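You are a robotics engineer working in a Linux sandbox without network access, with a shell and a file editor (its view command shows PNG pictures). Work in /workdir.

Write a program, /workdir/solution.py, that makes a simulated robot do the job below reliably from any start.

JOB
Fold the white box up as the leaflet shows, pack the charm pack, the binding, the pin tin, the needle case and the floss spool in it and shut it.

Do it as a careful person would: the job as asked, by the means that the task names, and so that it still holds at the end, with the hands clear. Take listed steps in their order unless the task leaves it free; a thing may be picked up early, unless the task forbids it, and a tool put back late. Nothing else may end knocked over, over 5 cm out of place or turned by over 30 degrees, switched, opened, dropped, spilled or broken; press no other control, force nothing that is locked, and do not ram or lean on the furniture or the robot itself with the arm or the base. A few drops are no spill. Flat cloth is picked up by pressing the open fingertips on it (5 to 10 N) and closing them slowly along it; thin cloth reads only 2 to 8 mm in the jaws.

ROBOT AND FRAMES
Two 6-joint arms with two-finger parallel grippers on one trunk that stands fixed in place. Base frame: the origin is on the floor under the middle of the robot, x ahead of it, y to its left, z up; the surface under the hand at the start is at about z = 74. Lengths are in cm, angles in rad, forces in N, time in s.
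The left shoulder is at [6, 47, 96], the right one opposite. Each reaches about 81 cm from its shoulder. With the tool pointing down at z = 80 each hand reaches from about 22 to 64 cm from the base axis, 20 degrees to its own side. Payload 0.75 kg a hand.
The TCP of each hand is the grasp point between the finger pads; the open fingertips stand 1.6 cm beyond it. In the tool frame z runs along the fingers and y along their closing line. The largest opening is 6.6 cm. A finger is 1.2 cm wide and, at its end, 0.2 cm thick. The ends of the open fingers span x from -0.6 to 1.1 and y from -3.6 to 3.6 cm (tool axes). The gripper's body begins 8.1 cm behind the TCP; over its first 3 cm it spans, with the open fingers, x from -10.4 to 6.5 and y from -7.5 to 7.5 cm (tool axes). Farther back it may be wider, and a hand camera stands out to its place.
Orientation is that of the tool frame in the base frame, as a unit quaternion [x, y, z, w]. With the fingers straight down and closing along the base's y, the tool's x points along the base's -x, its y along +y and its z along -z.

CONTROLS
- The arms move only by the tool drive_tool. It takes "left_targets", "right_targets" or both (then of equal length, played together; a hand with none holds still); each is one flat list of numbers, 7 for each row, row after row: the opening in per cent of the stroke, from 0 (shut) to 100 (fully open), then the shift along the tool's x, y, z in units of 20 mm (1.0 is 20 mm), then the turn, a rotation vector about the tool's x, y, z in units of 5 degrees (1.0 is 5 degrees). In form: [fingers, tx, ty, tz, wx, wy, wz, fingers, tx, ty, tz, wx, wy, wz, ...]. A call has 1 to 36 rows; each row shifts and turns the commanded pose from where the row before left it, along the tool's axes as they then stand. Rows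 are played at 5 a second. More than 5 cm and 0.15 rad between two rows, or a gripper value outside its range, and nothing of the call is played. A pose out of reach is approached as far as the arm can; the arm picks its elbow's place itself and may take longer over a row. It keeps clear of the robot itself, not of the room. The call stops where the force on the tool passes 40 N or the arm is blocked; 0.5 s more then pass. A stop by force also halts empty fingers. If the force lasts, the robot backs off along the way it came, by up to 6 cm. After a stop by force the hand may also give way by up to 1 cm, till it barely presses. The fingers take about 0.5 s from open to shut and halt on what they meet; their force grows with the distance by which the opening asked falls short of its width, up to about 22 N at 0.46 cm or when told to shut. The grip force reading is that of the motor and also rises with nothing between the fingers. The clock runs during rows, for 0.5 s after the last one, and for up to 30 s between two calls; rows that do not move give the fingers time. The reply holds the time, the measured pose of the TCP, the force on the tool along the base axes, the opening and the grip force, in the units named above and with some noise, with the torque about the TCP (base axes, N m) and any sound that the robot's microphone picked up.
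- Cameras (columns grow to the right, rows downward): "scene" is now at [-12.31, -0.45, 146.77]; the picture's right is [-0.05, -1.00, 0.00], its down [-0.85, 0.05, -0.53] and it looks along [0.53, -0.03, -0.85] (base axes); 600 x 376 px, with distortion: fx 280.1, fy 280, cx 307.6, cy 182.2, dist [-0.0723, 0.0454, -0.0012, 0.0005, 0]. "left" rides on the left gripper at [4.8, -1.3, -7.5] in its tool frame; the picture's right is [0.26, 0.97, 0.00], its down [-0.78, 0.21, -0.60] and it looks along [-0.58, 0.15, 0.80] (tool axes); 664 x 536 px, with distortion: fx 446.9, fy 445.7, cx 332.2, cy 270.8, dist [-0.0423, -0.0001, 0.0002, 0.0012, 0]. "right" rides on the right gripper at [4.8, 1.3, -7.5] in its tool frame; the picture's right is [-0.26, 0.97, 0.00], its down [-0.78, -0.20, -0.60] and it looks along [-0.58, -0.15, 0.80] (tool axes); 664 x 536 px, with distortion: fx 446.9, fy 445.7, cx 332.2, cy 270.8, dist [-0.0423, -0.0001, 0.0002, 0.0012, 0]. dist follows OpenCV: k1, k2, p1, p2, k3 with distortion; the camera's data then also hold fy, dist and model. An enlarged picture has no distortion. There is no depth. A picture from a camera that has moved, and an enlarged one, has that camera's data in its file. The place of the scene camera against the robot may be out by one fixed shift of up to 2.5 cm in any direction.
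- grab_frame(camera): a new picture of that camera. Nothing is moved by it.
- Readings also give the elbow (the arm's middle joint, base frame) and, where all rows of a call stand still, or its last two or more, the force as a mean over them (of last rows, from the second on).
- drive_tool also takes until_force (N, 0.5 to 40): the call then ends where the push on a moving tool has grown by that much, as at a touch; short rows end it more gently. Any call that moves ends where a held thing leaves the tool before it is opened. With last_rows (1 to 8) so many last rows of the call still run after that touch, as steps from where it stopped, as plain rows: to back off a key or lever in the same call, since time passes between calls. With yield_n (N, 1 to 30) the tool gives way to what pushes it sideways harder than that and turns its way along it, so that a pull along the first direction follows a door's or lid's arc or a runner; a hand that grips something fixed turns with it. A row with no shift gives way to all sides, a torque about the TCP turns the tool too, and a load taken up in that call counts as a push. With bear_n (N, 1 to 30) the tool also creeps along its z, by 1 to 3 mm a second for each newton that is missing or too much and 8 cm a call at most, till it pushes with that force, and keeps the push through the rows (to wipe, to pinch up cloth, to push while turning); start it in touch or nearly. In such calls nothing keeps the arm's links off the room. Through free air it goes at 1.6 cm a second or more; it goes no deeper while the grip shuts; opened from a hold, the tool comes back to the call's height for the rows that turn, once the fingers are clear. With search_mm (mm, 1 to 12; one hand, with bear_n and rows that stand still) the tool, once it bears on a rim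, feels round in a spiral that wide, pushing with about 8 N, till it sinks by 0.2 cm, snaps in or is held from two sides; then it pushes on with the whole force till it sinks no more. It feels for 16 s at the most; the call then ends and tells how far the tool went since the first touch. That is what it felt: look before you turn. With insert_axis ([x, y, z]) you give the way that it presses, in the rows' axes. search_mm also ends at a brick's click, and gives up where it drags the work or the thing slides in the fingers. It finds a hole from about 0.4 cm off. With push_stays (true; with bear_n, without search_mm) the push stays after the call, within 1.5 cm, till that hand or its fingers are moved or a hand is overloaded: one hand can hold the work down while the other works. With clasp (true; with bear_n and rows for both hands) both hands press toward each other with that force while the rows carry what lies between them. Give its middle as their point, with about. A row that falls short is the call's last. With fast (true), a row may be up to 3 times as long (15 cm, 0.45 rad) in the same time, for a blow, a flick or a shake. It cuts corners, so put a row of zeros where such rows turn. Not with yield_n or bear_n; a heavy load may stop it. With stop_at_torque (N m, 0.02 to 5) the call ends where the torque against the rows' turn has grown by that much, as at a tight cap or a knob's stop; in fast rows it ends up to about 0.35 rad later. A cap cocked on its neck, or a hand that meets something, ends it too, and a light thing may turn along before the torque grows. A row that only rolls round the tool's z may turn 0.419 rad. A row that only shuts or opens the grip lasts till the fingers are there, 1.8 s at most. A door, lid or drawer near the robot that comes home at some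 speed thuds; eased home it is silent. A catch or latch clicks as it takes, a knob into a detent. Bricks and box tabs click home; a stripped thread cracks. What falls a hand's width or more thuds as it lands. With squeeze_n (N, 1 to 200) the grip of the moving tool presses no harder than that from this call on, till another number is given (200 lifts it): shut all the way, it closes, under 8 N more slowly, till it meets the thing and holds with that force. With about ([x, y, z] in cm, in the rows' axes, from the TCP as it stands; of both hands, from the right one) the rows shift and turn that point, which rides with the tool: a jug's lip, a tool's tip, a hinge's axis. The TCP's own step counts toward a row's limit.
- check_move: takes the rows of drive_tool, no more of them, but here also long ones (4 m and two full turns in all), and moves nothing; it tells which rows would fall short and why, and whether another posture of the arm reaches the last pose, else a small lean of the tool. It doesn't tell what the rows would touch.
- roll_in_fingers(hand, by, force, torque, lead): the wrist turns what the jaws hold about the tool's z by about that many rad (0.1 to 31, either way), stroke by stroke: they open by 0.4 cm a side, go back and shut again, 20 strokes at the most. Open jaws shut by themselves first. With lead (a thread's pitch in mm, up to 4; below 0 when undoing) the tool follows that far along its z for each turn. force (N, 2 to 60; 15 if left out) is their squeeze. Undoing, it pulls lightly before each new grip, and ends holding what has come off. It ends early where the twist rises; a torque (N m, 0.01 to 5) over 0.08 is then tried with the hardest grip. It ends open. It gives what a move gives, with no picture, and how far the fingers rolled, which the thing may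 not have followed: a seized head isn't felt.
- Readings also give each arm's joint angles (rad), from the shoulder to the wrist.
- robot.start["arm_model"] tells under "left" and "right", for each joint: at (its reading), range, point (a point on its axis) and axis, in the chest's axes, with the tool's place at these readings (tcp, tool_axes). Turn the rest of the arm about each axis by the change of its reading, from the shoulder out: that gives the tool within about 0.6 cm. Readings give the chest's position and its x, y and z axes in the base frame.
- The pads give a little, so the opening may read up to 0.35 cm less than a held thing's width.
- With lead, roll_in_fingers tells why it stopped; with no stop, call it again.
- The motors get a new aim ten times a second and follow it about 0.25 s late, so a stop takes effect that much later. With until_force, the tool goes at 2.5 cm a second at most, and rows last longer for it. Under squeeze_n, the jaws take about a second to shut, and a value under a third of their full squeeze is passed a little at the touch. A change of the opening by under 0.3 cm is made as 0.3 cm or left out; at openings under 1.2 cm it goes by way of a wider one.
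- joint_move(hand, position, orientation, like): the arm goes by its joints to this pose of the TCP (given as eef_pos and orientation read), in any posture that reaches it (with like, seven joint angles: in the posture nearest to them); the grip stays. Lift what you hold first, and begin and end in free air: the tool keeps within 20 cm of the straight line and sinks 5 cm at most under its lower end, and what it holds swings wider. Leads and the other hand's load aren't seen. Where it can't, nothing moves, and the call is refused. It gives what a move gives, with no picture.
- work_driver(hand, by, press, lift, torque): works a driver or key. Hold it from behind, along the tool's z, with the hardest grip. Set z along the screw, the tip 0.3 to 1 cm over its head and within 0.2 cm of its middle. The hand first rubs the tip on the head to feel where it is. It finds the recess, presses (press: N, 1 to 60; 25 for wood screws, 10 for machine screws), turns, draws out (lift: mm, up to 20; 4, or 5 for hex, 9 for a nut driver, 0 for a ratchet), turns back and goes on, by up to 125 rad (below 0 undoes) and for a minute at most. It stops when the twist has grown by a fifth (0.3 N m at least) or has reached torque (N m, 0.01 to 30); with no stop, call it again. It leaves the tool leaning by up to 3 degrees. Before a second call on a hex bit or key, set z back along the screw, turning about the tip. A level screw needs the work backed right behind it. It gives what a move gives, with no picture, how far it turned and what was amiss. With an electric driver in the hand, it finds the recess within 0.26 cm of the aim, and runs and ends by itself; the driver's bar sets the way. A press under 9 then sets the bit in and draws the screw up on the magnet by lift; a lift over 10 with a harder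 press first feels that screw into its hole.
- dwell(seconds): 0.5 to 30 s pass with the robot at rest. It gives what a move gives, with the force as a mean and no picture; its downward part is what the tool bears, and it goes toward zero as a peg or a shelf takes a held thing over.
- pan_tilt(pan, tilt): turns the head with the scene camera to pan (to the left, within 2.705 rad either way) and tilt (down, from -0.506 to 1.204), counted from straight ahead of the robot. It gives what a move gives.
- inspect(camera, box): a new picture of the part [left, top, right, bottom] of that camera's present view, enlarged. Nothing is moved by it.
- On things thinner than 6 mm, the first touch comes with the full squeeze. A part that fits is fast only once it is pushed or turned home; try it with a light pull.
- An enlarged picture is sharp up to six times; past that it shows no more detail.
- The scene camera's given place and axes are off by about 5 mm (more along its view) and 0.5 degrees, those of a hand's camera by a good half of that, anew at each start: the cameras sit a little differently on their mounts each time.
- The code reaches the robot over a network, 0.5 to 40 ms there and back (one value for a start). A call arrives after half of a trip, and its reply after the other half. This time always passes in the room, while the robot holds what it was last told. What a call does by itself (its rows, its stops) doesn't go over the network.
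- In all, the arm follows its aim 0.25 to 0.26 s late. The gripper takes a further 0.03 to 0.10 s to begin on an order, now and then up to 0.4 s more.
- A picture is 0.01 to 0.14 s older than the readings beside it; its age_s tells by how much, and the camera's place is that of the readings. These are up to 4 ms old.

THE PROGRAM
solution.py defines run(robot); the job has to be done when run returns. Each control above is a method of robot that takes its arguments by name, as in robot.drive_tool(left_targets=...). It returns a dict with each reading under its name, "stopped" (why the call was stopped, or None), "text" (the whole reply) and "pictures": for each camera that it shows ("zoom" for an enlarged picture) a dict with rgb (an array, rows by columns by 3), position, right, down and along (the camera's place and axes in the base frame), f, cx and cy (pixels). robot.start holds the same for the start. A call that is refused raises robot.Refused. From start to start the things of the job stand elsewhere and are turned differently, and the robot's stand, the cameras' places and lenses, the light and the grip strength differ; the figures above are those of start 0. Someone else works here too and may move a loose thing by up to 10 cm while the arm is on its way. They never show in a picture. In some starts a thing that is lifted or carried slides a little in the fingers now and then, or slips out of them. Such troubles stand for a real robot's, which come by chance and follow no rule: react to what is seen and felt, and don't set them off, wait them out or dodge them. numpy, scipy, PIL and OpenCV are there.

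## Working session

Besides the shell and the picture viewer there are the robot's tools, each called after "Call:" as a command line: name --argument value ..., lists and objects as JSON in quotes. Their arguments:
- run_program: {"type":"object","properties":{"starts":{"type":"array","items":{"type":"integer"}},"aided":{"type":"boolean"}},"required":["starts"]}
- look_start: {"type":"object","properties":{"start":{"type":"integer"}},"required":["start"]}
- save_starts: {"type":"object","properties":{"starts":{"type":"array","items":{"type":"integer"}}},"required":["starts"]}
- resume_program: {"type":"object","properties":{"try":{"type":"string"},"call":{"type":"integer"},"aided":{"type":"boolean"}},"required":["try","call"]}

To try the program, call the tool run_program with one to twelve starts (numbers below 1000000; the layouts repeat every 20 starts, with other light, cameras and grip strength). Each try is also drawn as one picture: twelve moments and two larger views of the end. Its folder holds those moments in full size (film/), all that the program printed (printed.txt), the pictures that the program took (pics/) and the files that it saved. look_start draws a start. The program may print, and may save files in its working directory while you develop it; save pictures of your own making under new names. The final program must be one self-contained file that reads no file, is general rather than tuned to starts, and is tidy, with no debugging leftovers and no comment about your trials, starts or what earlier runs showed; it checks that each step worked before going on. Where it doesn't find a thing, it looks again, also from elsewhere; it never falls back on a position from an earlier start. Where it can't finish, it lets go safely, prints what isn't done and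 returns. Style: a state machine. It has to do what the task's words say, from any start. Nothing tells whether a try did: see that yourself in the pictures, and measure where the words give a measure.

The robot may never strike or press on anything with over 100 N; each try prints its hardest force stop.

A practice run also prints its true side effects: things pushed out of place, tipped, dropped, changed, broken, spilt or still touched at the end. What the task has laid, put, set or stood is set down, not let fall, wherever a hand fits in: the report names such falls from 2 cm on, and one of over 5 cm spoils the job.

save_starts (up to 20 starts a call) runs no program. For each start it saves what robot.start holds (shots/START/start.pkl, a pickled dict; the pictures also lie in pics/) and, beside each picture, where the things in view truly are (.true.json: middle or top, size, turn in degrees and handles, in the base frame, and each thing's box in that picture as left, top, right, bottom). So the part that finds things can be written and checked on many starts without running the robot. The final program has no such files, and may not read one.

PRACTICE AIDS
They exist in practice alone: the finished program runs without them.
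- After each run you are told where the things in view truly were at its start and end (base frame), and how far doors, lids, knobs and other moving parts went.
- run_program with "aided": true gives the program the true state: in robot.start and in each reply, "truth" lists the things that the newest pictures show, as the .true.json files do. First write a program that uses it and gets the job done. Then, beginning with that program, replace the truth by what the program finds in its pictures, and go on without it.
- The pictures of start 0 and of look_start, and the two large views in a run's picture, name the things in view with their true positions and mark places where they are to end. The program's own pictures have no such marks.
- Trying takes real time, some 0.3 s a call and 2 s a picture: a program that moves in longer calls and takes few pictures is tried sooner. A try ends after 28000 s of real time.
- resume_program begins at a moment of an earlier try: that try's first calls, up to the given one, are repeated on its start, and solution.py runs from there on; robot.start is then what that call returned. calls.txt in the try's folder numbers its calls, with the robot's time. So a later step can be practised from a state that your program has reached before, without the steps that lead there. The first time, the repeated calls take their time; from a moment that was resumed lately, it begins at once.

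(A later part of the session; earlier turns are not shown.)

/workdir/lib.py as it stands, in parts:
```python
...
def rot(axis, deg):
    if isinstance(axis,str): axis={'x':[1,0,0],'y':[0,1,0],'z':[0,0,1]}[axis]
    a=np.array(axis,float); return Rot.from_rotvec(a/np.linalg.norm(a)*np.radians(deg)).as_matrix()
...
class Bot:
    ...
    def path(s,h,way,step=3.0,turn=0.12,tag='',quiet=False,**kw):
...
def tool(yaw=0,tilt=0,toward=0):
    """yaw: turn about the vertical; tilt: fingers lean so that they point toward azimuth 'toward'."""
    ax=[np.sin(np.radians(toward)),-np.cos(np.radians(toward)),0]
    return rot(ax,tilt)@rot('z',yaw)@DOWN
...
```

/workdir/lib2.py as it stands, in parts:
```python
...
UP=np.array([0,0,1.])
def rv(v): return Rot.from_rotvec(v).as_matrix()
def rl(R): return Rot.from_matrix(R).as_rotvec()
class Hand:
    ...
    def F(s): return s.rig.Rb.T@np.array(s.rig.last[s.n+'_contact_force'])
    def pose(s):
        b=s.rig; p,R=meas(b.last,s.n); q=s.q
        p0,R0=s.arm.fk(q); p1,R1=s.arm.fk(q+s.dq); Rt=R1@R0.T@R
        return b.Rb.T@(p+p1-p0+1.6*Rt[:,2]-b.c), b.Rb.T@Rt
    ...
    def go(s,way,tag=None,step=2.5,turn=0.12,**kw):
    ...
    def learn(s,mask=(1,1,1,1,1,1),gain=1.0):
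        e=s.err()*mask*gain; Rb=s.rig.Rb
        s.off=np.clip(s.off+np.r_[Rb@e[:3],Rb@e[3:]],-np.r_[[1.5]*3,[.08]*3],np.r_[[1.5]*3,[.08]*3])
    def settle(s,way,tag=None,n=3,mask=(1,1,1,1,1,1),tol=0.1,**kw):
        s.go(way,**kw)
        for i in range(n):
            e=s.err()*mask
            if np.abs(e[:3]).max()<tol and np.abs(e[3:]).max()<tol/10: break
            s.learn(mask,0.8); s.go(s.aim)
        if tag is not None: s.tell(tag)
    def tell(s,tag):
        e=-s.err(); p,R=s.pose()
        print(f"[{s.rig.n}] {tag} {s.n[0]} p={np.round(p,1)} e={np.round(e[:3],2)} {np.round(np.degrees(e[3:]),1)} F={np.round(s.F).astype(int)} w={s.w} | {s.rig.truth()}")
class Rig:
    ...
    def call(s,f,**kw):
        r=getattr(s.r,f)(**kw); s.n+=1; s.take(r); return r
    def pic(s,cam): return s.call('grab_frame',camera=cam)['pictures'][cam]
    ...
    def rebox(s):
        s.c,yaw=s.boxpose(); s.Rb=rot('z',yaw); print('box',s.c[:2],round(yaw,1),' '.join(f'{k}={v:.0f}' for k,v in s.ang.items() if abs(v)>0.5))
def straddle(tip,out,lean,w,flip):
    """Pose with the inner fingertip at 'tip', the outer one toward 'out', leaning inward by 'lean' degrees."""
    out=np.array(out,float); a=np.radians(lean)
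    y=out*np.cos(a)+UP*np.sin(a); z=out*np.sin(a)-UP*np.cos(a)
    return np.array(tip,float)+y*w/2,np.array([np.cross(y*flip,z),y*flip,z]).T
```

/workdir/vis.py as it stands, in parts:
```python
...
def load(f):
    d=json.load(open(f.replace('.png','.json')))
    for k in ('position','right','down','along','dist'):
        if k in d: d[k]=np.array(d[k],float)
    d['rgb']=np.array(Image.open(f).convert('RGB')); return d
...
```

View /workdir/runs/013_start0/film.png

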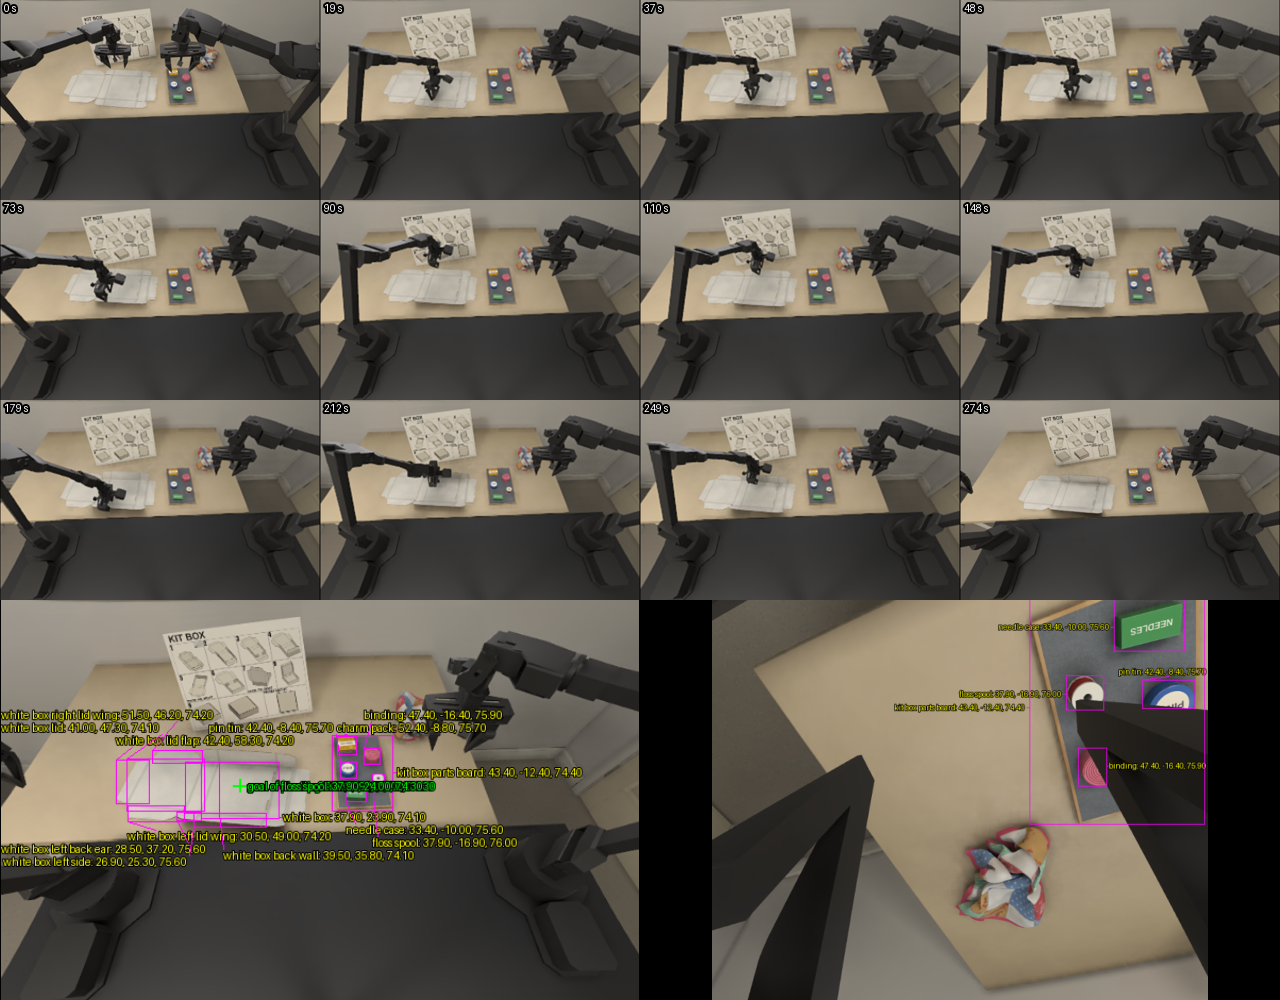

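```bash
cd /workdir
python3 - <<'EOF'
import json,numpy as np
for s in range(20):
    T={}
    for c in ['scene','left','right']:
        for t in json.load(open(f'/workdir/shots/{s}/pics/000_{c}.true.json'))['things']: T[t['name']]=t
    o=f"{s:2d} "
    for k in ['white box','kit box parts board','leaflet','charm pack','binding','pin tin','needle case','floss spool']:
        o+=(f"{T[k]['centre'][0]:5.1f},{T[k]['centre'][1]:5.1f},{T[k]['yaw']:4.0f} | " if k in T else '       -        | ')
    print(o)
print(T.keys()); print([T[k] for k in T if k in('leaflet','kit box parts board')])
EOF
cat > fold.py <<'EOF'
from lib2 import *
def cosd(a): return np.cos(np.radians(a))
def sind(a): return np.sin(np.radians(a))
class Straddle:
    """One fingertip pins the card inside a crease, the other one works the panel outside it."""
    def __init__(s,H,out,flip): s.H=H; s.out=np.array(out,float); s.flip=flip; s.lean=0
    def tip(s):
        p,R=s.H.pose(); return p-s.flip*R[:,1]*s.H.w/2
    def at(s,tip,lean,w): return straddle(tip,s.out,lean,w,s.flip)
    def work(s,lean,w,g,N,tag=None,bias=2,n=None,**kw):
        H=s.H; tip=s.tip(); l0,w0,g0=s.lean,H.w,H.g
        n=n or int(max(1,np.ceil(abs(lean-l0)/5),np.ceil(abs(w-w0)/0.45)))
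        H.go([s.at(tip,l0+(lean-l0)*t,w0+(w-w0)*t)+(g if g is not None and abs(g-w0)<1.0 else w0+(g-w0)*t,-N*UP-bias*s.out,tip) for t in np.arange(1,n+1)/n],tag,**kw)
        s.lean=lean
def stroke(b,H,hinge,out,flip,W,th0,N=15,S=6,top=45,last=170,hold=0,v=True):
    hinge=np.array(hinge,float); out=np.array(out,float); A=Straddle(H,out,flip)
    t=(lambda x:x) if v else (lambda x:None)
    d=min(W-0.6,6.0-W*cosd(th0)); A.lean=l0=-2.5 if th0<8 else -1
    tip=hinge-d*out
    H.go(A.at(tip+7*UP,l0,6.6)+(6.6,),squeeze_n=S)
    H.settle(A.at(tip+1.2*UP,l0,6.6))
    H.go([A.at(tip-0.1*UP,l0,6.6),A.at(tip-0.1*UP,l0,6.6)+(6.6,-5*UP,tip)],t('down'),step=0.5)
    start=A.tip(); d=(hinge-start)@out
    A.work(l0,6.6,6.6,N,bias=0)
    wc=d+W*cosd(th0)-0.15
    A.work(l0,wc,wc-0.6,N,t('close'),n=4)
    for l in (12,28,top):
        A.work(l,H.w-0.2,H.w-0.9,N,t(f'roll{l}'))
    while H.w>0.9:
        w=H.w; A.work(top if w>3 else 38,w-0.6,max(0.5,w-0.9),N,t('squeeze'),squeeze_n=10)
        if H.w>w-0.3: break
    if hold: b.call('dwell',seconds=hold); H.tell('held')
    A.work(A.lean-8,min(6.6,H.w+2),min(6.6,H.w+2.2),N*0.7,bias=0,squeeze_n=200)
    A.work(3,6.6,6.6,N*0.6,t('back'),bias=0)
    A.work(3,6.6,6.6,0,bias=0)
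    tip=A.tip(); H.go([A.at(tip+0.8*UP,3,6.6),A.at(tip+7*UP,3,6.6)],'off')
    print('   d',d.round(2),'drift',(tip-start).round(2),end=' '); b.rebox()
def drag(b,H,c,yaw):
    R=tool(-90); p=np.array([0,3,0.])
    H.go((p+6*UP,R,6.6)); H.settle((p+1.2*UP,R)); H.go([(p,R),(p,R,6.6,-10*UP)],'down',step=0.5)
    p=H.pose()[0]; Q=b.Rb.T@rot('z',yaw); p1=b.Rb.T@(np.r_[c,74]-b.c)+Q@p
    H.go([(p+(p1-p)*t,rv(rl(Q)*t)@R,6.6,-10*UP) for t in np.linspace(0,1,10)[1:]],'drag')
    for i in range(2):
        H.learn((1,1,0,0,0,1)); H.go(H.aim,'fix')
    H.off[:]=0; p,R=H.pose(); H.go([(p,R),(p+0.8*UP,R),(p+7*UP,R)],'off'); b.rebox()
EOF
cat > solution.py <<'EOF'
import sys; sys.path.insert(0,'/workdir')
from fold import *
def run(robot):
    b=Rig(robot); L,R=b.L,b.R
    R.go(((-10,-50,28),tool(0)),step=4); L.go(((-20,35,28),tool(0)),step=4); b.pic('scene'); b.rebox()
    L.go(((0,5,15),tool(-90)),step=4)
    drag(b,L,(38,19),0)
    for k,s in (('Ls',-1),('Rs',1)):
        for i in range(5):
            if b.ang[k]<85: stroke(b,L,(s*9.15,4,0),(s,0,0),s,4.8,b.ang[k],v=True)
EOF
```

```text
 0  43.1, 22.2,  -6 |        -        |        -        |  52.4, -8.8, -86 |  47.4,-16.4, -90 |  42.4, -8.4, -90 |  33.4,-10.0, -96 |  37.9,-16.9, -90 | 
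 1  42.2, 22.7,  -7 |  43.0,-11.0, -95 |        -        |  52.3, -8.2, -91 |  46.7,-15.3, -95 |  42.4, -6.9, -95 |  33.3, -7.7,-101 |  37.2,-15.0, -95 | 
 2  42.6, 18.3,  -7 |  45.0,-11.4, -81 |        -        |  53.4, -6.6, -77 |  49.6,-14.8, -81 |  43.4, -7.6, -81 |  34.8,-10.4, -87 |  40.3,-16.7, -81 | 
 3  41.9, 22.9,  24 |  44.0,-12.2, -87 |        -        |  52.8, -8.3, -83 |  48.2,-16.0, -87 |  42.8, -8.3, -87 |  33.9,-10.2, -93 |  38.7,-17.0, -87 | 
 4  43.8, 21.2,  20 |  41.6,-12.5, -90 |        -        |  50.6, -9.0, -86 |  45.6,-16.5, -90 |  40.6, -8.5, -90 |  31.6,-10.0, -96 |  36.1,-17.0, -90 | 
 5  41.9, 21.8,  20 |  43.1,-10.8, -90 |        -        |  52.1, -7.3, -86 |  47.1,-14.8, -90 |  42.1, -6.8, -90 |  33.1, -8.3, -96 |  37.6,-15.3, -90 | 
 6  44.7, 20.9,   0 |  42.6,-11.5, -90 |        -        |  51.7, -8.0, -86 |  46.6,-15.5, -90 |  41.7, -7.5, -90 |  32.7, -8.9, -96 |  37.1,-16.0, -90 | 
 7  43.0, 21.7,   7 |  43.1,-12.0, -89 |        -        |  52.0, -8.3, -85 |  47.2,-15.9, -89 |  42.0, -8.0, -89 |  33.1, -9.7, -95 |  37.7,-16.6, -89 | 
 8  45.5, 19.2, -12 |  42.8,-12.4, -88 |        -        |  51.7, -8.6, -84 |  46.9,-16.3, -88 |  41.6, -8.5, -88 |  32.7,-10.3, -94 |  37.4,-17.1, -88 | 
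 9  42.2, 22.7,  17 |  42.8,-11.7, -85 |        -        |  51.5, -7.5, -81 |  47.1,-15.4, -85 |  41.5, -7.8, -85 |  32.6,-10.1, -91 |  37.7,-16.7, -85 | 
10  46.5, 22.2,  -7 |  42.2,-12.1, -95 |        -        |  51.5, -9.4, -91 |  45.8,-16.4, -95 |  41.6, -8.0, -95 |  32.5, -8.7,-101 |  36.3,-16.1, -95 | 
11  44.2, 22.6,  12 |  44.6,-11.8, -83 |        -        |  53.2, -7.3, -79 |  49.1,-15.3, -83 |  43.2, -8.0, -83 |  34.4,-10.5, -89 |  39.7,-16.9, -83 | 
12  42.2, 21.7,  14 |        -        |        -        |  52.3, -6.8, -77 |  48.5,-15.0, -81 |  42.4, -7.8, -81 |  33.7,-10.7, -87 |  39.2,-16.9, -81 | 
13  41.8, 20.5,  -9 |  41.6,-12.5, -90 |        -        |  50.6, -9.0, -86 |  45.6,-16.5, -90 |  40.6, -8.5, -90 |  31.6,-10.0, -96 |  36.1,-17.0, -90 | 
14  45.5, 19.2,  -7 |  39.8,-12.2, -94 |        -        |  49.1, -9.4, -90 |  43.5,-16.5, -94 |  39.1, -8.2, -94 |  30.0, -9.0,-100 |  34.0,-16.3, -94 | 
15  42.1, 21.2,  12 |  42.8,-12.4, -85 |        -        |  51.4, -8.2, -81 |  47.1,-16.0, -85 |  41.4, -8.5, -85 |  32.6,-10.7, -91 |  37.6,-17.3, -85 | 
16  41.7, 22.3,   0 |  41.6,-12.5, -90 |        -        |  50.6, -9.0, -86 |  45.6,-16.5, -90 |  40.6, -8.5, -90 |  31.6,-10.0, -96 |  36.1,-17.0, -90 | 
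17  44.8, 18.5,   5 |  41.9,-12.0, -88 |        -        |  50.8, -8.2, -84 |  46.1,-15.9, -88 |  40.8, -8.0, -88 |  31.9, -9.8, -94 |  36.6,-16.7, -88 | 
18  41.8, 19.7, -11 |  42.0,-12.0, -90 |        -        |  51.0, -8.5, -86 |  46.0,-16.0, -90 |  41.0, -8.0, -90 |  32.0, -9.5, -96 |  36.5,-16.5, -90 | 
19  42.2, 18.9,  16 |  43.2,-12.4, -95 |        -        |  52.4, -9.8, -91 |  46.8,-16.8, -95 |  42.5, -8.4, -95 |  33.4, -9.0,-101 |  37.3,-16.4, -95 | 
dict_keys(['white box', 'charm pack', 'white box inside', 'binding', 'pin tin', 'needle case', 'floss spool', 'white box left front ear', 'white box left side', 'white box front wall', 'white box wall top', 'white box inner wall', 'white box left back ear', 'kit box parts board', 'white box back wall', 'white box right front ear'])
[{'name': 'kit box parts board', 'centre': [43.2, -12.4, 74.4], 'size': [16.0, 28.0, 0.8], 'yaw': -95.0, 'tilt': 0, 'foot_top_z': [74.0, 74.8], 'box': [355, -9, 583, 261]}]
```

Call:
run_program --starts '[0]' --aided true

```text
start 0: the program ran to its end; ended at 220 s after 179 calls; force stops 2, the hardest at 40 N; side effects: none; picture: runs/014_start0/film.png
truly, at the start (base frame, cm): white box middle [43.1, 22.2, 74.1], turned -6.0 degrees; charm pack middle [52.4, -8.8, 75.7], turned -86.0 degrees; white box inside top [43.1, 22.4, 74.3], turned -6.0 degrees; binding middle [47.4, -16.4, 75.9], turned -90.0 degrees; pin tin middle [42.4, -8.4, 75.7], turned -90.0 degrees; needle case middle [33.4, -10.0, 75.6], turned -96.0 degrees; floss spool middle [37.9, -16.9, 76.0], turned -90.0 degrees; white box left side middle [31.6, 23.5, 74.1], turned to 0.0 degrees (shut 90.0, open 0.0); white box front wall middle [41.8, 10.2, 74.1], turned to -0.0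 degrees (shut 90.0, open 0.0); white box wall top middle [41.5, 7.5, 74.1], turned to -0.0 degrees (shut 90.0, open 0.0); white box left front ear middle [30.3, 11.3, 74.1], turned to -0.0 degrees (shut 90.0, open 0.0); white box back wall middle [44.5, 34.2, 74.1], turned to -0.0 degrees (shut 90.0, open 0.0); white box right side middle [54.6, 20.9, 74.1], turned to 0.0 degrees (shut 90.0, open 0.0); white box inner wall middle [41.2, 4.8, 74.1], turned to 0.0 degrees (shut 90.0, open 0.0); white box left back ear middle [33.0, 35.4, 74.1], turned to 0.0 degrees (shut 90.0, open 0.0); white box right front ear middle [53.2, 8.8, 74.1], turned to -0.0 degrees (shut 90.0, open 0.0)
truly, at the end (base frame, cm): white box middle [36.7, 19.9, 74.1], turned -9.0 degrees; charm pack middle [52.4, -8.8, 75.7], turned -86.0 degrees; white box inside top [36.8, 20.1, 74.3], turned -9.0 degrees; binding middle [47.4, -16.4, 75.9], turned -90.0 degrees; pin tin middle [42.4, -8.4, 75.7], turned -90.0 degrees; needle case middle [33.4, -10.0, 75.6], turned -96.0 degrees; floss spool middle [37.9, -16.9, 76.0], turned -90.0 degrees; white box right side middle [46.7, 18.4, 76.4], turned to 68.0 degrees (shut 90.0, open 0.0); white box right back ear middle [48.5, 30.3, 76.4], turned to -0.0 degrees (shut 90.0, open 0.0); white box back wall middle [38.5, 31.9, 74.2], turned to 0.0 degrees (shut 90.0, open 0.0); white box right front ear middle [44.8, 6.3, 76.4], turned to 0.0 degrees (shut 90.0, open 0.0); white box front wall middle [34.9, 8.0, 74.2], turned to 0.3 degrees (shut 90.0, open 0.0); white box right lid wing middle [50.8, 42.0, 74.2], turned to 0.1 degrees (shut 90.0, open 0.0); white box left side middle [26.8, 21.4, 76.4], turned to 69.4 degrees (shut 90.0, open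 0.0); white box left back ear middle [28.6, 33.3, 76.4], turned to -0.4 degrees (shut 90.0, open 0.0); white box wall top middle [34.5, 5.3, 74.2], turned to -0.1 degrees (shut 90.0, open 0.0)
truly, parts that move: white box left side turns from 90 (shut) to 0 (open) degrees: 0 at the start, 0 to 137.5 on the way, 69.4 at the end; white box front wall turns from 90 (shut) to 0 (open) degrees: -0 at the start, -0 to 0.6 on the way, 0.3 at the end; white box wall top turns from 90 (shut) to 0 (open) degrees: -0 at the start, -0.1 to -0 on the way, -0.1 at the end; white box left front ear turns from 90 (shut) to 0 (open) degrees: -0 at the start, -5 to -0 on the way, -0.4 at the end; white box back wall turns from 90 (shut) to 0 (open) degrees: -0 at the start, -0 to 0.3 on the way, 0 at the end; white box right side turns from 90 (shut) to 0 (open) degrees: 0 at the start, 0 to 131.9 on the way, 68 at the end; white box inner wall turns from 90 (shut) to 0 (open) degrees: 0 at the start, 0 to 0 on the way, 0 at the end; white box left back ear turns from 90 (shut) to 0 (open) degrees: 0 at the start, -5 to 0.2 on the way, -0.4 at the end
=[-11   2  11] w=6.6 | box[-0.2  0.1  0.1] yaw-0 tilt0 
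[145] off l p=[10.6  4.2  5.7] e=[-0.43  0.19 -1.36] [ 0.7  1.2 -0.1] F=[ 0 -1 -5] w=6.57 | box[-0.2  0.1  0.1] yaw-0 tilt0 
   d 1.15 drift [-0.24 -0.07  0.01] box [38.5 19.5] -8.4 Ls=70 Rs=9
[151] down l p=[11.3  4.1 -0.2] e=[ 0.06  0.08 -0.01] [ 0.  -0.4 -0.1] F=[0 0 5] w=6.57 | 
[153] close l p=[10.9  4.1 -0.2] e=[ 0.06 -0.03 -0.01] [ 0.1 -0.3 -0.1] F=[ 8 -2 15] w=5.87 | 
[154] roll12 l p=[10.9  4.1  0.5] e=[0.09 0.02 0.07] [-0.   0.6  0.1] F=[10 -2 15] w=5.78 | Rs=24
[155] roll28 l p=[10.5  4.2  1.3] e=[-0.03  0.11  0.08] [-0.7  0.3  1.9] F=[ 7 -3 14] w=5.54 | Rs=44
[156] roll45 l p=[9.9 4.2 1.9] e=[ 0.04  0.11 -0.02] [-2.3  1.1  2.2] F=[ 8  0 15] w=5.15 | Rs=62
[157] squeeze l p=[9.8 4.3 1.7] e=[ 0.11  0.21 -0.03] [-2.1  0.9  2. ] F=[ 8  0 14] w=4.42 | box[-1.1  0.   0.1] yaw0 tilt0 Rs=48
[158] squeeze l p=[9.8 4.3 1.6] e=[0.19 0.12 0.16] [-2.2  1.   2. ] F=[ 8  0 18] w=4.42 | box[-1.2  0.   0.1] yaw0 tilt0 
[160] back l p=[11.   4.1  0.1] e=[-0.32 -0.03 -0.16] [ 0.5 -0.4 -0.3] F=[-8  2 10] w=6.6 | box[-1.5  0.2  0.1] yaw0 tilt0 Rs=27
[162] off l p=[10.3  4.4  5.6] e=[-0.68  0.3  -1.43] [0.9 1.2 0.2] F=[ 1 -2 -5] w=6.6 | box[-1.5  0.2  0.1] yaw0 tilt0 
   d 1.18 drift [-0.31  0.03  0.03] box [37.  19.9] -8.3 Ls=69 Rs=27
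[166] down l p=[10.6  4.  -0.2] e=[-0.08  0.03 -0.02] [-0.1 -0.1  0. ] F=[-5  2 10] w=6.6 | 
[168] close l p=[10.3  4.  -0.2] e=[-0.01 -0.02 -0.01] [ 0.1  0.2 -0.1] F=[ 5 -1 22] w=5.87 | 
[169] roll12 l p=[10.1  4.   0.5] e=[-0.03  0.01  0.04] [-0.3  0.2  0.1] F=[ 8  0 20] w=5.54 | Rs=46
[170] roll28 l p=[9.7 4.1 1.1] e=[-0.09  0.08 -0.02] [-0.8  0.2  2. ] F=[ 0  0 23] w=4.98 | Rs=70
[171] roll45 l p=[9.  4.  1.5] e=[-0.21  0.04 -0.22] [-2.4  1.9  2. ] F=[-1  2 24] w=4.09 | Rs=94
[172] squeeze l p=[8.6 4.  1.1] e=[-0.12  0.07 -0.24] [-1.9  1.8  1.7] F=[ 2  1 21] w=2.94 | Rs=109
[173] squeeze l p=[8.3 3.9 0.6] e=[-0.13 -0.02 -0.18] [-1.3  0.6  1.4] F=[-2  3 18] w=1.85 | Rs=118
[174] squeeze l p=[8.1 3.9 0.4] e=[0.08 0.03 0.01] [-1.9  0.8  2. ] F=[ 1  3 20] w=1.19 | Rs=129
[175] squeeze l p=[8.3 3.9 0.4] e=[0.36 0.02 0.15] [-2.   0.5  1.8] F=[ 5  1 17] w=0.96 | Rs=132
[177] back l p=[10.8  3.8  0.1] e=[-0.25 -0.06 -0.11] [ 0.6 -0.1 -0.2] F=[-7  2 14] w=6.6 | box[-0.3 -0.   0.1] yaw-0 tilt0 Rs=68
[179] off l p=[10.1  4.1  5.5] e=[-0.68  0.32 -1.61] [0.9 1.6 0.3] F=[ 1 -1 -5] w=6.6 | box[-0.3 -0.   0.1] yaw-0 tilt0 
   d 1.8 drift [ 0.17 -0.22  0.01] box [36.7 19.9] -8.6 Ls=69 Rs=68
```

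```bash
cd /workdir; cat > short.py <<'EOF'
import sys,re
for l in open(sys.argv[1]).read().split('\n')[int(sys.argv[2]):int(sys.argv[3])]:
    l=re.sub(r' e=\[.*?\] \[.*?\]','',l); l=re.sub(r' +',' ',l).replace(' tilt0','').replace('[ ','[')
    print(l[:150])
EOF
python3 short.py runs/014_start0/printed.txt 0 92 | grep -v -e ' off ' -e ' down '
```

```text
box [43.1 22.2] -6.4 
[11] drag l p=[-4.1 0.5 -0.1] F=[10 3 14] w=6.5 | box[-3.4 -2.9 0.1] yaw0 
[12] fix l p=[-5.1 -0.6 -0.1] F=[7 5 17] w=6.5 | box[-4.5 -3.9 0.1] yaw-0 
[13] fix l p=[-5.1 -0.7 -0.1] F=[6 6 15] w=6.5 | box[-4.5 -4. 0.1] yaw-0 
box [38.2 18.7] -6.6 
[21] close l p=[-10.9 4. -0.2] F=[-3 0 19] w=5.91 | 
[22] roll12 l p=[-10.4 4. 0.4] F=[-4 1 18] w=5.05 | 
[23] roll28 l p=[-9.8 4.1 0.8] F=[-9 0 22] w=4.09 | 
[24] roll45 l p=[-9.1 4.1 0.8] F=[-9 -3 26] w=2.77 | 
[25] squeeze l p=[-8.6 4.1 0.3] F=[-2 -5 25] w=1.39 | 
[26] squeeze l p=[-8.2 4.2 -0. ] F=[-8 -1 27] w=0.13 | 
[28] back l p=[-11.3 4.1 0.2] F=[2 1 17] w=6.53 | 
 d 1.19 drift [-0.06 0.12 -0.04] box [38. 18.9] -6.7 
[35] close l p=[-10.8 3.9 -0.1] F=[-4 1 19] w=5.91 | 
[36] roll12 l p=[-10.7 4. 0.5] F=[-8 1 23] w=5.84 | Ls=16
[37] roll28 l p=[-10. 4.1 1. ] F=[-8 -1 22] w=4.75 | Ls=2
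[38] roll45 l p=[-9.2 4.1 1.1] F=[-10 -1 26] w=3.46 | 
[39] squeeze l p=[-8.7 4.1 0.6] F=[-11 0 30] w=2.05 | 
[40] squeeze l p=[-8.3 4.1 0.2] F=[-3 -4 27] w=0.96 | 
[41] squeeze l p=[-7.9 4.1 -0.1] F=[-13 1 30] w=0.0 | 
[43] back l p=[-11.1 4. 0.2] F=[3 0 15] w=6.57 | 
 d 1.3 drift [0. 0.08 0.02] box [38. 19.] -7.2 Ls=2
[50] close l p=[-10.8 4. -0.1] F=[-3 1 21] w=5.87 | 
[51] roll12 l p=[-10.8 4. 0.5] F=[-8 1 22] w=5.78 | Ls=19
[52] roll28 l p=[-10.4 4.1 1.2] F=[-7 -2 28] w=5.58 | Ls=38
[53] roll45 l p=[-9.8 4.1 1.8] F=[-14 0 32] w=5.28 | Ls=58
 STOP stopped in row 2 (left hand): the force on the tool passed its limit at 40 N (the readings
[54] squeeze l p=[-9.8 4.1 1.8] F=[0 1 -1] w=4.46 | box[1. -0.1 0.1] yaw0 Ls=27
[55] squeeze l p=[-9.3 4.4 1. ] F=[-6 -2 25] w=3.2 | box[1. -0.1 0.1] yaw0 
[56] squeeze l p=[-9. 4.4 0.7] F=[-11 -1 32] w=2.24 | box[1. 0. 0.1] yaw0 
[57] squeeze l p=[-8.7 4.5 0.3] F=[-2 -6 28] w=1.32 | box[1. 0. 0.1] yaw0 
[58] squeeze l p=[-8.3 4.5 -0.1] F=[-9 0 29] w=0.13 | box[1. 0. 0.1] yaw0 
[60] back l p=[-11.5 4.4 0.2] F=[3 -2 15] w=6.57 | box[1. 0. 0.1] yaw0 Ls=20
 d 1.22 drift [-0.26 0.41 0. ] box [38.8 19. ] -7.2 Ls=21
[70] close l p=[-10.6 4. -0.1] F=[-5 1 13] w=5.74 | 
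[71] roll12 l p=[-10.4 4. 0.5] F=[-7 0 18] w=5.51 | Ls=37
[72] roll28 l p=[-10. 4.1 1.1] F=[-12 1 22] w=5.12 | Ls=58
[73] roll45 l p=[-9.4 4.1 1.5] F=[-13 3 30] w=4.59 | Ls=80
[74] squeeze l p=[-9.4 4.2 1.5] F=[-19 4 34] w=4.55 | Ls=81
 STOP stopped in row 2 (left hand): the force on the tool passed its limit at 40 N (the readings
[76] back l p=[-10.8 4. 0.2] F=[-1 2 18] w=6.47 | box[0.8 0. 0.1] yaw-0 Ls=40
 d 1.5 drift [0.09 0.02 0. ] box [39.6 18.9] -7.3 Ls=40
[86] close l p=[-9.7 4. -0.1] F=[-2 -1 15] w=5.45 | box[-0.2 0.1 0.1] yaw-0 Ls=43
[87] roll12 l p=[-9.3 4.1 0.4] F=[-5 -2 12] w=4.69 | box[-0.2 0.1 0.1] yaw-0 Ls=65
[88] roll28 l p=[-8.8 4.1 0.8] F=[-10 -1 18] w=3.83 | box[-0.2 0.1 0.1] yaw-0 Ls=90
[89] roll45 l p=[-8.1 4.2 0.8] F=[-11 -2 24] w=2.67 | Ls=116
[90] squeeze l p=[-7.7 4.2 0.4] F=[-2 -6 24] w=1.58 | Ls=131
[91] squeeze l p=[-7.6 4.2 0.3] F=[-14 0 28] w=1.42 | Ls=138 LF=-5 LB=-5
[93] back l p=[-9.9 4.1 0.2] F=[3 -3 8] w=6.53 | box[0.2 0. 0.1] yaw-0 Ls=70 LF=-0 LB=-0
 d 2.3 drift [0.23 0.12 -0.01] box [39.9 18.9] -7.5 Ls=70
[101] close l p=[10.9 4. -0.3] F=[5 -2 20] w=5.81 | 
[102] roll12 l p=[10.8 4. 0.5] F=[11 -2 17] w=5.74 | Rs=16
[103] roll28 l p=[10.2 4.1 1. ] F=[4 -2 17] w=4.65 | Rs=1
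[104] roll45 l p=[9.4 4. 1.3] F=[3 2 18] w=3.7 | 
[105] squeeze l p=[9.1 4. 0.9] F=[7 -1 17] w=2.64 | 
[106] squeeze l p=[8.8 3.9 0.6] F=[1 3 16] w=1.88 | 
[107] squeeze l p=[8.4 3.9 0.2] F=[1 1 19] w=0.66 | 
[109] back l p=[10.9 3.9 -0. ] F=[-9 2 12] w=6.6 | box[-0.4 0. 0.1] yaw-0 
 d 1.16 drift [-0.4 -0.13 0.01] box [39.4 19.1] -7.6 Ls=70 Rs=1
[116] close l p=[11. 4. -0.3] F=[6 -2 19] w=5.94 | 
[117] roll12 l p=[10.9 4. 0.5] F=[10 -1 16] w=5.84 | Rs=18
[118] roll28 l p=[10.3 4.1 1.1] F=[4 -1 19] w=4.95 | Rs=3
[119] roll45 l p=[9.5 4. 1.4] F=[3 1 18] w=3.86 | 
[120] squeeze l p=[9.1 4. 1.1] F=[5 3 16] w=3.04 | 
[121] squeeze l p=[8.7 4. 0.7] F=[4 2 16] w=1.88 | 
[122] squeeze l p=[8.3 3.9 0.3] F=[0 3 19] w=1.02 | 
[123] squeeze l p=[8.1 3.9 0.1] F=[3 2 19] w=0.2 | 
[125] back l p=[10.6 3.9 -0. ] F=[-9 2 15] w=6.6 | box[-0.6 0.1 0.1] yaw-1 
 d 1.19 drift [-0.64 -0.05 0. ] box [38.7 19.4] -8.0 Ls=70 Fw=1 Rs=3
[135] close l p=[11. 4.1 -0.3] F=[7 -2 17] w=5.94 | 
[136] roll12 l p=[11. 4.1 0.5] F=[10 -1 14] w=5.84 | Rs=20
[137] roll28 l p=[10.3 4.2 1.1] F=[1 -1 18] w=4.92 | Rs=9
[138] roll45 l p=[9.6 4.2 1.4] F=[2 1 18] w=3.93 | 
[139] squeeze l p=[9.2 4.1 1. ] F=[4 1 15] w=2.71 | box[0.2 0. 0.1] yaw-0 
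[140] squeeze l p=[8.8 4.1 0.5] F=[-2 4 14] w=1.49 | box[0.2 0. 0.1] yaw-0 
```

```bash
cd /workdir; cat > solution.py <<'EOF'
import sys; sys.path.insert(0,'/workdir')
from fold import *
def run(robot):
    robot.start=robot.drive_tool(left_targets=[100,0,0,0,0,0,0])
    b=Rig(robot); L,R=b.L,b.R; b.rebox()
    stroke(b,L,(9.15,4,0),(1,0,0),1,4.8,b.ang['Rs'],N=14,hold=30)
    for i in range(2): b.call('dwell',seconds=20); print(b.ang['Rs'],b.ang['Ls'])
    stroke(b,L,(9.15,4,0),(1,0,0),1,4.8,b.ang['Rs'],N=14,hold=0)
EOF
```

```text
(no output)
```

Call:
resume_program --try "014_start0" --call 179 --aided true

```text
start 0: the program ran to its end; ended at 334 s after 40 calls; force stops 2, the hardest at 40 N; side effects: none; picture: runs/015_start0/film.png
truly, at the start (base frame, cm): white box middle [43.1, 22.2, 74.1], turned -6.0 degrees; charm pack middle [52.4, -8.8, 75.7], turned -86.0 degrees; white box inside top [43.1, 22.4, 74.3], turned -6.0 degrees; binding middle [47.4, -16.4, 75.9], turned -90.0 degrees; pin tin middle [42.4, -8.4, 75.7], turned -90.0 degrees; needle case middle [33.4, -10.0, 75.6], turned -96.0 degrees; floss spool middle [37.9, -16.9, 76.0], turned -90.0 degrees; white box left side middle [31.6, 23.5, 74.1], turned to 0.0 degrees (shut 90.0, open 0.0); white box front wall middle [41.8, 10.2, 74.1], turned to -0.0 degrees (shut 90.0, open 0.0); white box wall top middle [41.5, 7.5, 74.1], turned to -0.0 degrees (shut 90.0, open 0.0); white box left front ear middle [30.3, 11.3, 74.1], turned to -0.0 degrees (shut 90.0, open 0.0); white box back wall middle [44.5, 34.2, 74.1], turned to -0.0 degrees (shut 90.0, open 0.0); white box right side middle [54.6, 20.9, 74.1], turned to 0.0 degrees (shut 90.0, open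 0.0); white box inner wall middle [41.2, 4.8, 74.1], turned to 0.0 degrees (shut 90.0, open 0.0); white box left back ear middle [33.0, 35.4, 74.1], turned to 0.0 degrees (shut 90.0, open 0.0); white box right front ear middle [53.2, 8.8, 74.1], turned to -0.0 degrees (shut 90.0, open 0.0)
truly, at the end (base frame, cm): white box middle [35.6, 20.2, 74.1], turned -9.0 degrees; charm pack middle [52.4, -8.8, 75.7], turned -86.0 degrees; white box inside top [35.7, 20.3, 74.3], turned -9.0 degrees; binding middle [47.4, -16.4, 75.9], turned -90.0 degrees; pin tin middle [42.4, -8.4, 75.7], turned -90.0 degrees; needle case middle [33.4, -10.0, 75.6], turned -96.0 degrees; floss spool middle [37.9, -16.9, 76.0], turned -90.0 degrees; white box right side middle [44.4, 18.8, 76.6], turned to 96.2 degrees (shut 90.0, open 0.0); white box right back ear middle [48.0, 29.6, 76.7], turned to -43.1 degrees (shut 90.0, open 0.0); white box back wall middle [37.5, 32.1, 74.1], turned to 0.0 degrees (shut 90.0, open 0.0); white box right front ear middle [44.6, 7.1, 76.8], turned to -42.9 degrees (shut 90.0, open 0.0); white box left side middle [25.8, 21.7, 76.4], turned to 69.3 degrees (shut 90.0, open 0.0); white box front wall middle [33.7, 8.2, 74.2], turned to 0.4 degrees (shut 90.0, open 0.0); white box left back ear middle [27.6, 33.6, 76.4], turned to -0.3 degrees (shut 90.0, open 0.0); white box right lid wing middle [49.8, 42.2, 74.2], turned to 0.1 degrees (shut 90.0, open 0.0); white box wall top middle [33.3, 5.5, 74.2], turned to -0.1 degrees (shut 90.0, open 0.0)
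truly, parts that move: white box left side turns from 90 (shut) to 0 (open) degrees: 0 at the start, 0 to 137.5 on the way, 69.3 at the end; white box front wall turns from 90 (shut) to 0 (open) degrees: -0 at the start, -0 to 0.6 on the way, 0.4 at the end; white box wall top turns from 90 (shut) to 0 (open) degrees: -0 at the start, -0.1 to -0 on the way, -0.1 at the end; white box left front ear turns from 90 (shut) to 0 (open) degrees: -0 at the start, -5 to -0 on the way, -0.4 at the end; white box back wall turns from 90 (shut) to 0 (open) degrees: -0 at the start, -0 to 0.3 on the way, 0 at the end; white box right side turns from 90 (shut) to 0 (open) degrees: 0 at the start, 0 to 161.7 on the way, 96.2 at the end; white box inner wall turns from 90 (shut) to 0 (open) degrees: 0 at the start, 0 to 0 on the way, 0 at the end; white box left back ear turns from 90 (shut) to 0 (open) degrees: 0 at the start, -5 to 0.2 on the way, -0.3 at the end
69
[6] down l p=[ 8.1  4.  -0.2] e=[-0.11  0.01 -0.02] [0.3 0.2 0.2] F=[-7  4 10] w=6.6 | Rs=68 Ls=69
[8] close l p=[ 7.6  4.  -0.3] e=[-0.24 -0.01 -0.07] [ 0.5  1.  -0.1] F=[ 3  1 20] w=5.51 | Rs=70
[9] roll12 l p=[7.2 4.  0.4] e=[-0.2   0.05 -0.04] [0.1 1.3 1.1] F=[ 5  1 19] w=4.75 | Rs=92
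[10] roll28 l p=[6.8 4.1 0.9] e=[-0.16  0.06 -0.05] [-0.7  0.9  2.7] F=[ 0  1 20] w=3.99 | Rs=117
[11] roll45 l p=[6.  4.  1.1] e=[-0.32  0.02 -0.31] [-1.5  2.2  2.2] F=[ 1  3 20] w=3.0 | Rs=136 RB=-2 RF=-2
[12] squeeze l p=[5.9 3.9 0.9] e=[0.05 0.01 0.13] [-1.1  0.3  2.3] F=[-4  6 21] w=2.54 | Rs=144 RB=-15 RF=-15
[13] squeeze l p=[6. 4. 1.] e=[0.37 0.08 0.25] [-1.5  0.   2.3] F=[ 3  2 20] w=2.11 | Rs=146 RB=-20 RF=-19
[14] squeeze l p=[6.  3.9 1. ] e=[0.23 0.05 0.17] [-1.1  0.5  2.2] F=[ 2  3 18] w=1.95 | Rs=147 RB=-24 RF=-23
[15] held l p=[5.7 3.9 0.5] e=[-0.06  0.01 -0.25] [-1.2  1.2  2.1] F=[ 4  4 16] w=1.55 | Rs=159 RB=-73 RF=-73
[17] back l p=[7.9 3.8 0.1] e=[-0.4  -0.11 -0.18] [ 0.6  0.2 -0.1] F=[-7  3 11] w=6.6 | box[-0.5 -0.1  0.1] yaw-0 tilt0 Rs=95 RB=-42 RF=-42
[19] off l p=[7.2 4.1 5.7] e=[-0.76  0.36 -1.36] [1.  1.4 0.3] F=[-1  0 -4] w=6.6 | box[-0.5 -0.1  0.2] yaw-0 tilt0 
   d 4.31 drift [-0.2  -0.25  0.02] box [36.2 19.9] -8.9 Rs=95 RB=-42 RF=-42 Ls=69
95.3 69.3
95.3 69.3
[27] down l p=[ 8.3  4.1 -0.1] e=[0.05 0.1  0.02] [ 0.1 -0.2 -0.1] F=[-2  1  6] w=6.6 | 
[29] close l p=[ 7.   4.1 -0.2] e=[0.23 0.   0.  ] [ 0.1 -0.2 -0.2] F=[ 8 -1 15] w=4.26 | 
[30] roll12 l p=[6.8 4.2 0.3] e=[-0.05  0.04  0.01] [-0.2  0.6  0.6] F=[ 7 -1 15] w=3.86 | Rs=119
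[31] roll28 l p=[6.4 4.2 0.7] e=[-0.19  0.04 -0.06] [-0.8  0.5  1.8] F=[ 0 -1 15] w=3.07 | Rs=136
[32] roll45 l p=[5.7 4.1 0.8] e=[-0.31 -0.04 -0.27] [-1.4  2.   1. ] F=[ 2  0 21] w=2.05 | Rs=150 RB=-49 RF=-49
[33] squeeze l p=[5.6 4.1 0.5] e=[0.07 0.01 0.01] [-1.2  0.7  1.3] F=[-3  1 20] w=1.39 | Rs=161 RB=-76 RF=-76
[34] squeeze l p=[5.7 4.1 0.6] e=[0.33 0.03 0.22] [-1.6  0.5  1.3] F=[ 3  2 19] w=1.02 | box[-0.2  0.1  0.1] yaw0 tilt0 Rs=162 RB=-77 RF=-77
[35] squeeze l p=[5.7 4.1 0.6] e=[0.23 0.02 0.18] [-1.5  0.5  1.5] F=[ 2  3 20] w=1.02 | box[-0.2  0.1  0.1] yaw0 tilt0 
[37] back l p=[7.8 4.1 0.1] e=[-0.46  0.01 -0.17] [ 0.3  0.1 -0.5] F=[-7  1 11] w=6.6 | box[-0.5  0.2  0.1] yaw-0 tilt0 Rs=96 RB=-43 RF=-43
[39] off l p=[7.  4.4 6. ] e=[-0.76  0.33 -1.04] [ 0.7  1.2 -0.3] F=[ 2 -2 -4] w=6.6 | box[-0.6  0.2  0.1] yaw-0 tilt0 
   d 4.15 drift [-0.51 -0.02  0.  ] box [35.6 20.2] -9.2 Rs=96 RB=-43 RF=-43 Ls=69
```

```bash
cd /workdir
cat > fold.py <<'EOF'
from lib2 import *
def cosd(a): return np.cos(np.radians(a))
def sind(a): return np.sin(np.radians(a))
U,V=np.array([1.,0,0]),np.array([0,1.,0])
class Straddle:
    """One fingertip pins the card inside a crease, the other one works the panel outside it."""
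    def __init__(s,H,out,flip): s.H=H; s.out=np.array(out,float); s.flip=flip; s.lean=0; s.trim=0
    def tip(s):
        p,R=s.H.pose(); return p-s.flip*R[:,1]*s.H.w/2
    def at(s,tip,lean,w): return straddle(tip,s.out,lean,w,s.flip)
    def work(s,lean,w,g,N,tag=None,bias=2,n=None,**kw):
        H=s.H; tip=s.tip(); l0,w0=s.lean,H.w
        n=n or int(max(1,np.ceil(abs(lean-l0)/5.5),np.ceil(abs(w-w0)/0.45)))
        H.go([s.at(tip,l0+(lean-l0)*t,w0+(w-w0)*t)+(g if abs(g-w0)<1.0 else w0+(g-w0)*t,-(N+s.trim*(N>0))*UP-bias*s.out,tip) for t in np.arange(1,n+1)/n],tag,**kw)
        s.lean=lean
        if N>0: s.trim=np.clip(s.trim+0.5*(N+3-H.F[2]),-7,4)
def gap_for(th,d,lean):
    """Opening at which the outer fingertip holds the panel at angle th."""
    n=np.array([sind(th),-cosd(th)])
    return (0.15-n@[-d,0.15])/(n@[cosd(lean),sind(lean)])-0.15
def stroke(b,H,hinge,out,flip,W,th0,last,N=14,S=6,hold=12,v=True):
    hinge=np.array(hinge,float); out=np.array(out,float); A=Straddle(H,out,flip)
    t=(lambda x:x) if v else (lambda x:None)
    first=th0<6
    d=0.3 if first else min(W-0.6,6.0-W*cosd(th0)); A.lean=l0=-2.8 if first else -1
    w0=min(6.6,d+W*cosd(th0)+0.6)
    tip=hinge-d*out
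    H.go(A.at(tip+7*UP,l0,w0)+(w0,),squeeze_n=S)
    H.settle(A.at(tip+1.2*UP,l0,w0))
    H.go([A.at(tip-0.1*UP,l0,w0),A.at(tip-0.1*UP,l0,w0)+(w0,-5*UP,tip)],step=0.5)
    start=A.tip(); d=(hinge-start)@out
    A.work(l0,w0,w0,N,bias=0)
    wc=d+W*cosd(th0)-0.15
    A.work(l0,wc,wc-0.6,N,t('close'),n=3)
    top=45 if th0<55 else 32
    wend=max(0.5,gap_for(last,d,min(top,38)))
    if th0<30: A.work(top,H.w-(0.1 if first else 0.5),H.w-0.95,N,t('roll'))
    else:
        for l in (top/3,top*2/3,min(top,38)):
            A.work(l,max(wend,H.w-0.7),max(wend,H.w-0.95),N,t(f'roll{l:.0f}'))
        while H.w>wend+0.2:
            w=H.w; A.work(A.lean,max(wend,w-0.6),max(wend,w-0.9),N,t('squeeze'),squeeze_n=10)
            if H.w>w-0.2: break
        if H.w<wend+0.4: b.call('dwell',seconds=hold); H.tell(f'held {wend:.2f}')
    A.work(A.lean-8,min(6.6,H.w+2),min(6.6,H.w+2.2),N*0.7,bias=0,squeeze_n=200)
    A.work(3,6.6,6.6,N*0.6,bias=0)
    A.work(3,6.6,6.6,0,bias=0)
    tip=A.tip(); H.go([A.at(tip+0.8*UP,3,6.6),A.at(tip+7.5*UP,3,6.6)])
    print('   d',d.round(2),'drift',(tip-start).round(2),end=' '); b.rebox()
def ear(b,H,s,e,ths,yaw=90,hold=8):
    """s: +1 right, -1 left; e: -1 front, +1 back."""
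    z=2.7; axis=np.array([s*(9.15+4.2*cosd(ths)),e*9.3,z]); R=tool(yaw)
    def P(th,r=3.2,extra=0,w=6.6,dz=0):
        d=e*V*cosd(th)-s*U*sind(th); n=s*U*cosd(th)+e*V*sind(th)
        t=0.15+max(0,cosd(th))*0.9+abs(sind(th))*1.0+extra
        return axis+r*d+t*n+s*U*w/2+dz*UP,R,w
    H.go(P(0,extra=0.8,dz=5),squeeze_n=200); H.settle(P(0,extra=0.8))
    for a in (0,50,100): H.go([P(th) for th in np.arange(a+10,a+51,10)],f'ear{a+50}',step=0.8); H.learn(gain=0.5)
    c=axis-e*3.0*V; c[0]=s*9.0
    H.go([(c+s*U*(w/2-1.3)*(w>2.6),R,w) for w in (5.5,4.5,3.5,2.6,1.8,1.0)],'squeeze')
    b.call('dwell',seconds=hold)
    H.go([(c+s*U*(w/2-1.3)*(w>2.6),R,w) for w in (2.6,4.5,6.6)]+[P(th) for th in (140,120,100,85)]+[P(85,extra=0.3,dz=5)],'off',step=1.2)
    b.rebox()
def pin(b,H,p,R,N=15,w=6.6):
    p=np.array(p,float)
    H.go((p+6*UP,R,w),squeeze_n=200); H.settle((p+1.2*UP,R)); H.go([(p-0.1*UP,R),(p-0.1*UP,R,w,-5*UP)],step=0.5)
    H.go((H.pose()[0],R,w,-N*UP),'pin')
def unpin(b,H):
    p,R=H.pose(); H.go([(p,R),(p+0.8*UP,R),(p+7*UP,R)])
def drag(b,H,c,yaw):
    R=tool(-90); p=np.array([0,3,0.])
    pin(b,H,p,R,10)
    p=H.pose()[0]; Q=b.Rb.T@rot('z',yaw); p1=b.Rb.T@(np.r_[c,74]-b.c)+Q@p
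    H.go([(p+(p1-p)*t,rv(rl(Q)*t)@R,6.6,-10*UP) for t in np.linspace(0,1,10)[1:]],'drag')
    for i in range(2):
        H.learn((1,1,0,0,0,1)); H.go(H.aim,'fix')
    H.off[:]=0; unpin(b,H); b.rebox()
EOF
cat > solution.py <<'EOF'
import sys; sys.path.insert(0,'/workdir')
from fold import *
def run(robot):
    b=Rig(robot); L,R=b.L,b.R
    R.go(((-10,-50,28),tool(0)),step=4); L.go(((-20,35,28),tool(0)),step=4); b.pic('scene'); b.rebox()
    L.go(((0,5,15),tool(-90)),step=4)
    drag(b,L,(37,20),-5)
    for k,s in (('Ls',-1),('Rs',1)):
        for i in range(6):
            if b.ang[k]<74: stroke(b,L,(s*9.15,4,0),(s,0,0),s,4.8,b.ang[k],140)
    L.go(((0,-5,12),tool(0))); L.go(((9,-12,10),tool(90)))
    ear(b,L,1,-1,b.ang['Rs'])
EOF
```

```text
(no output)
```

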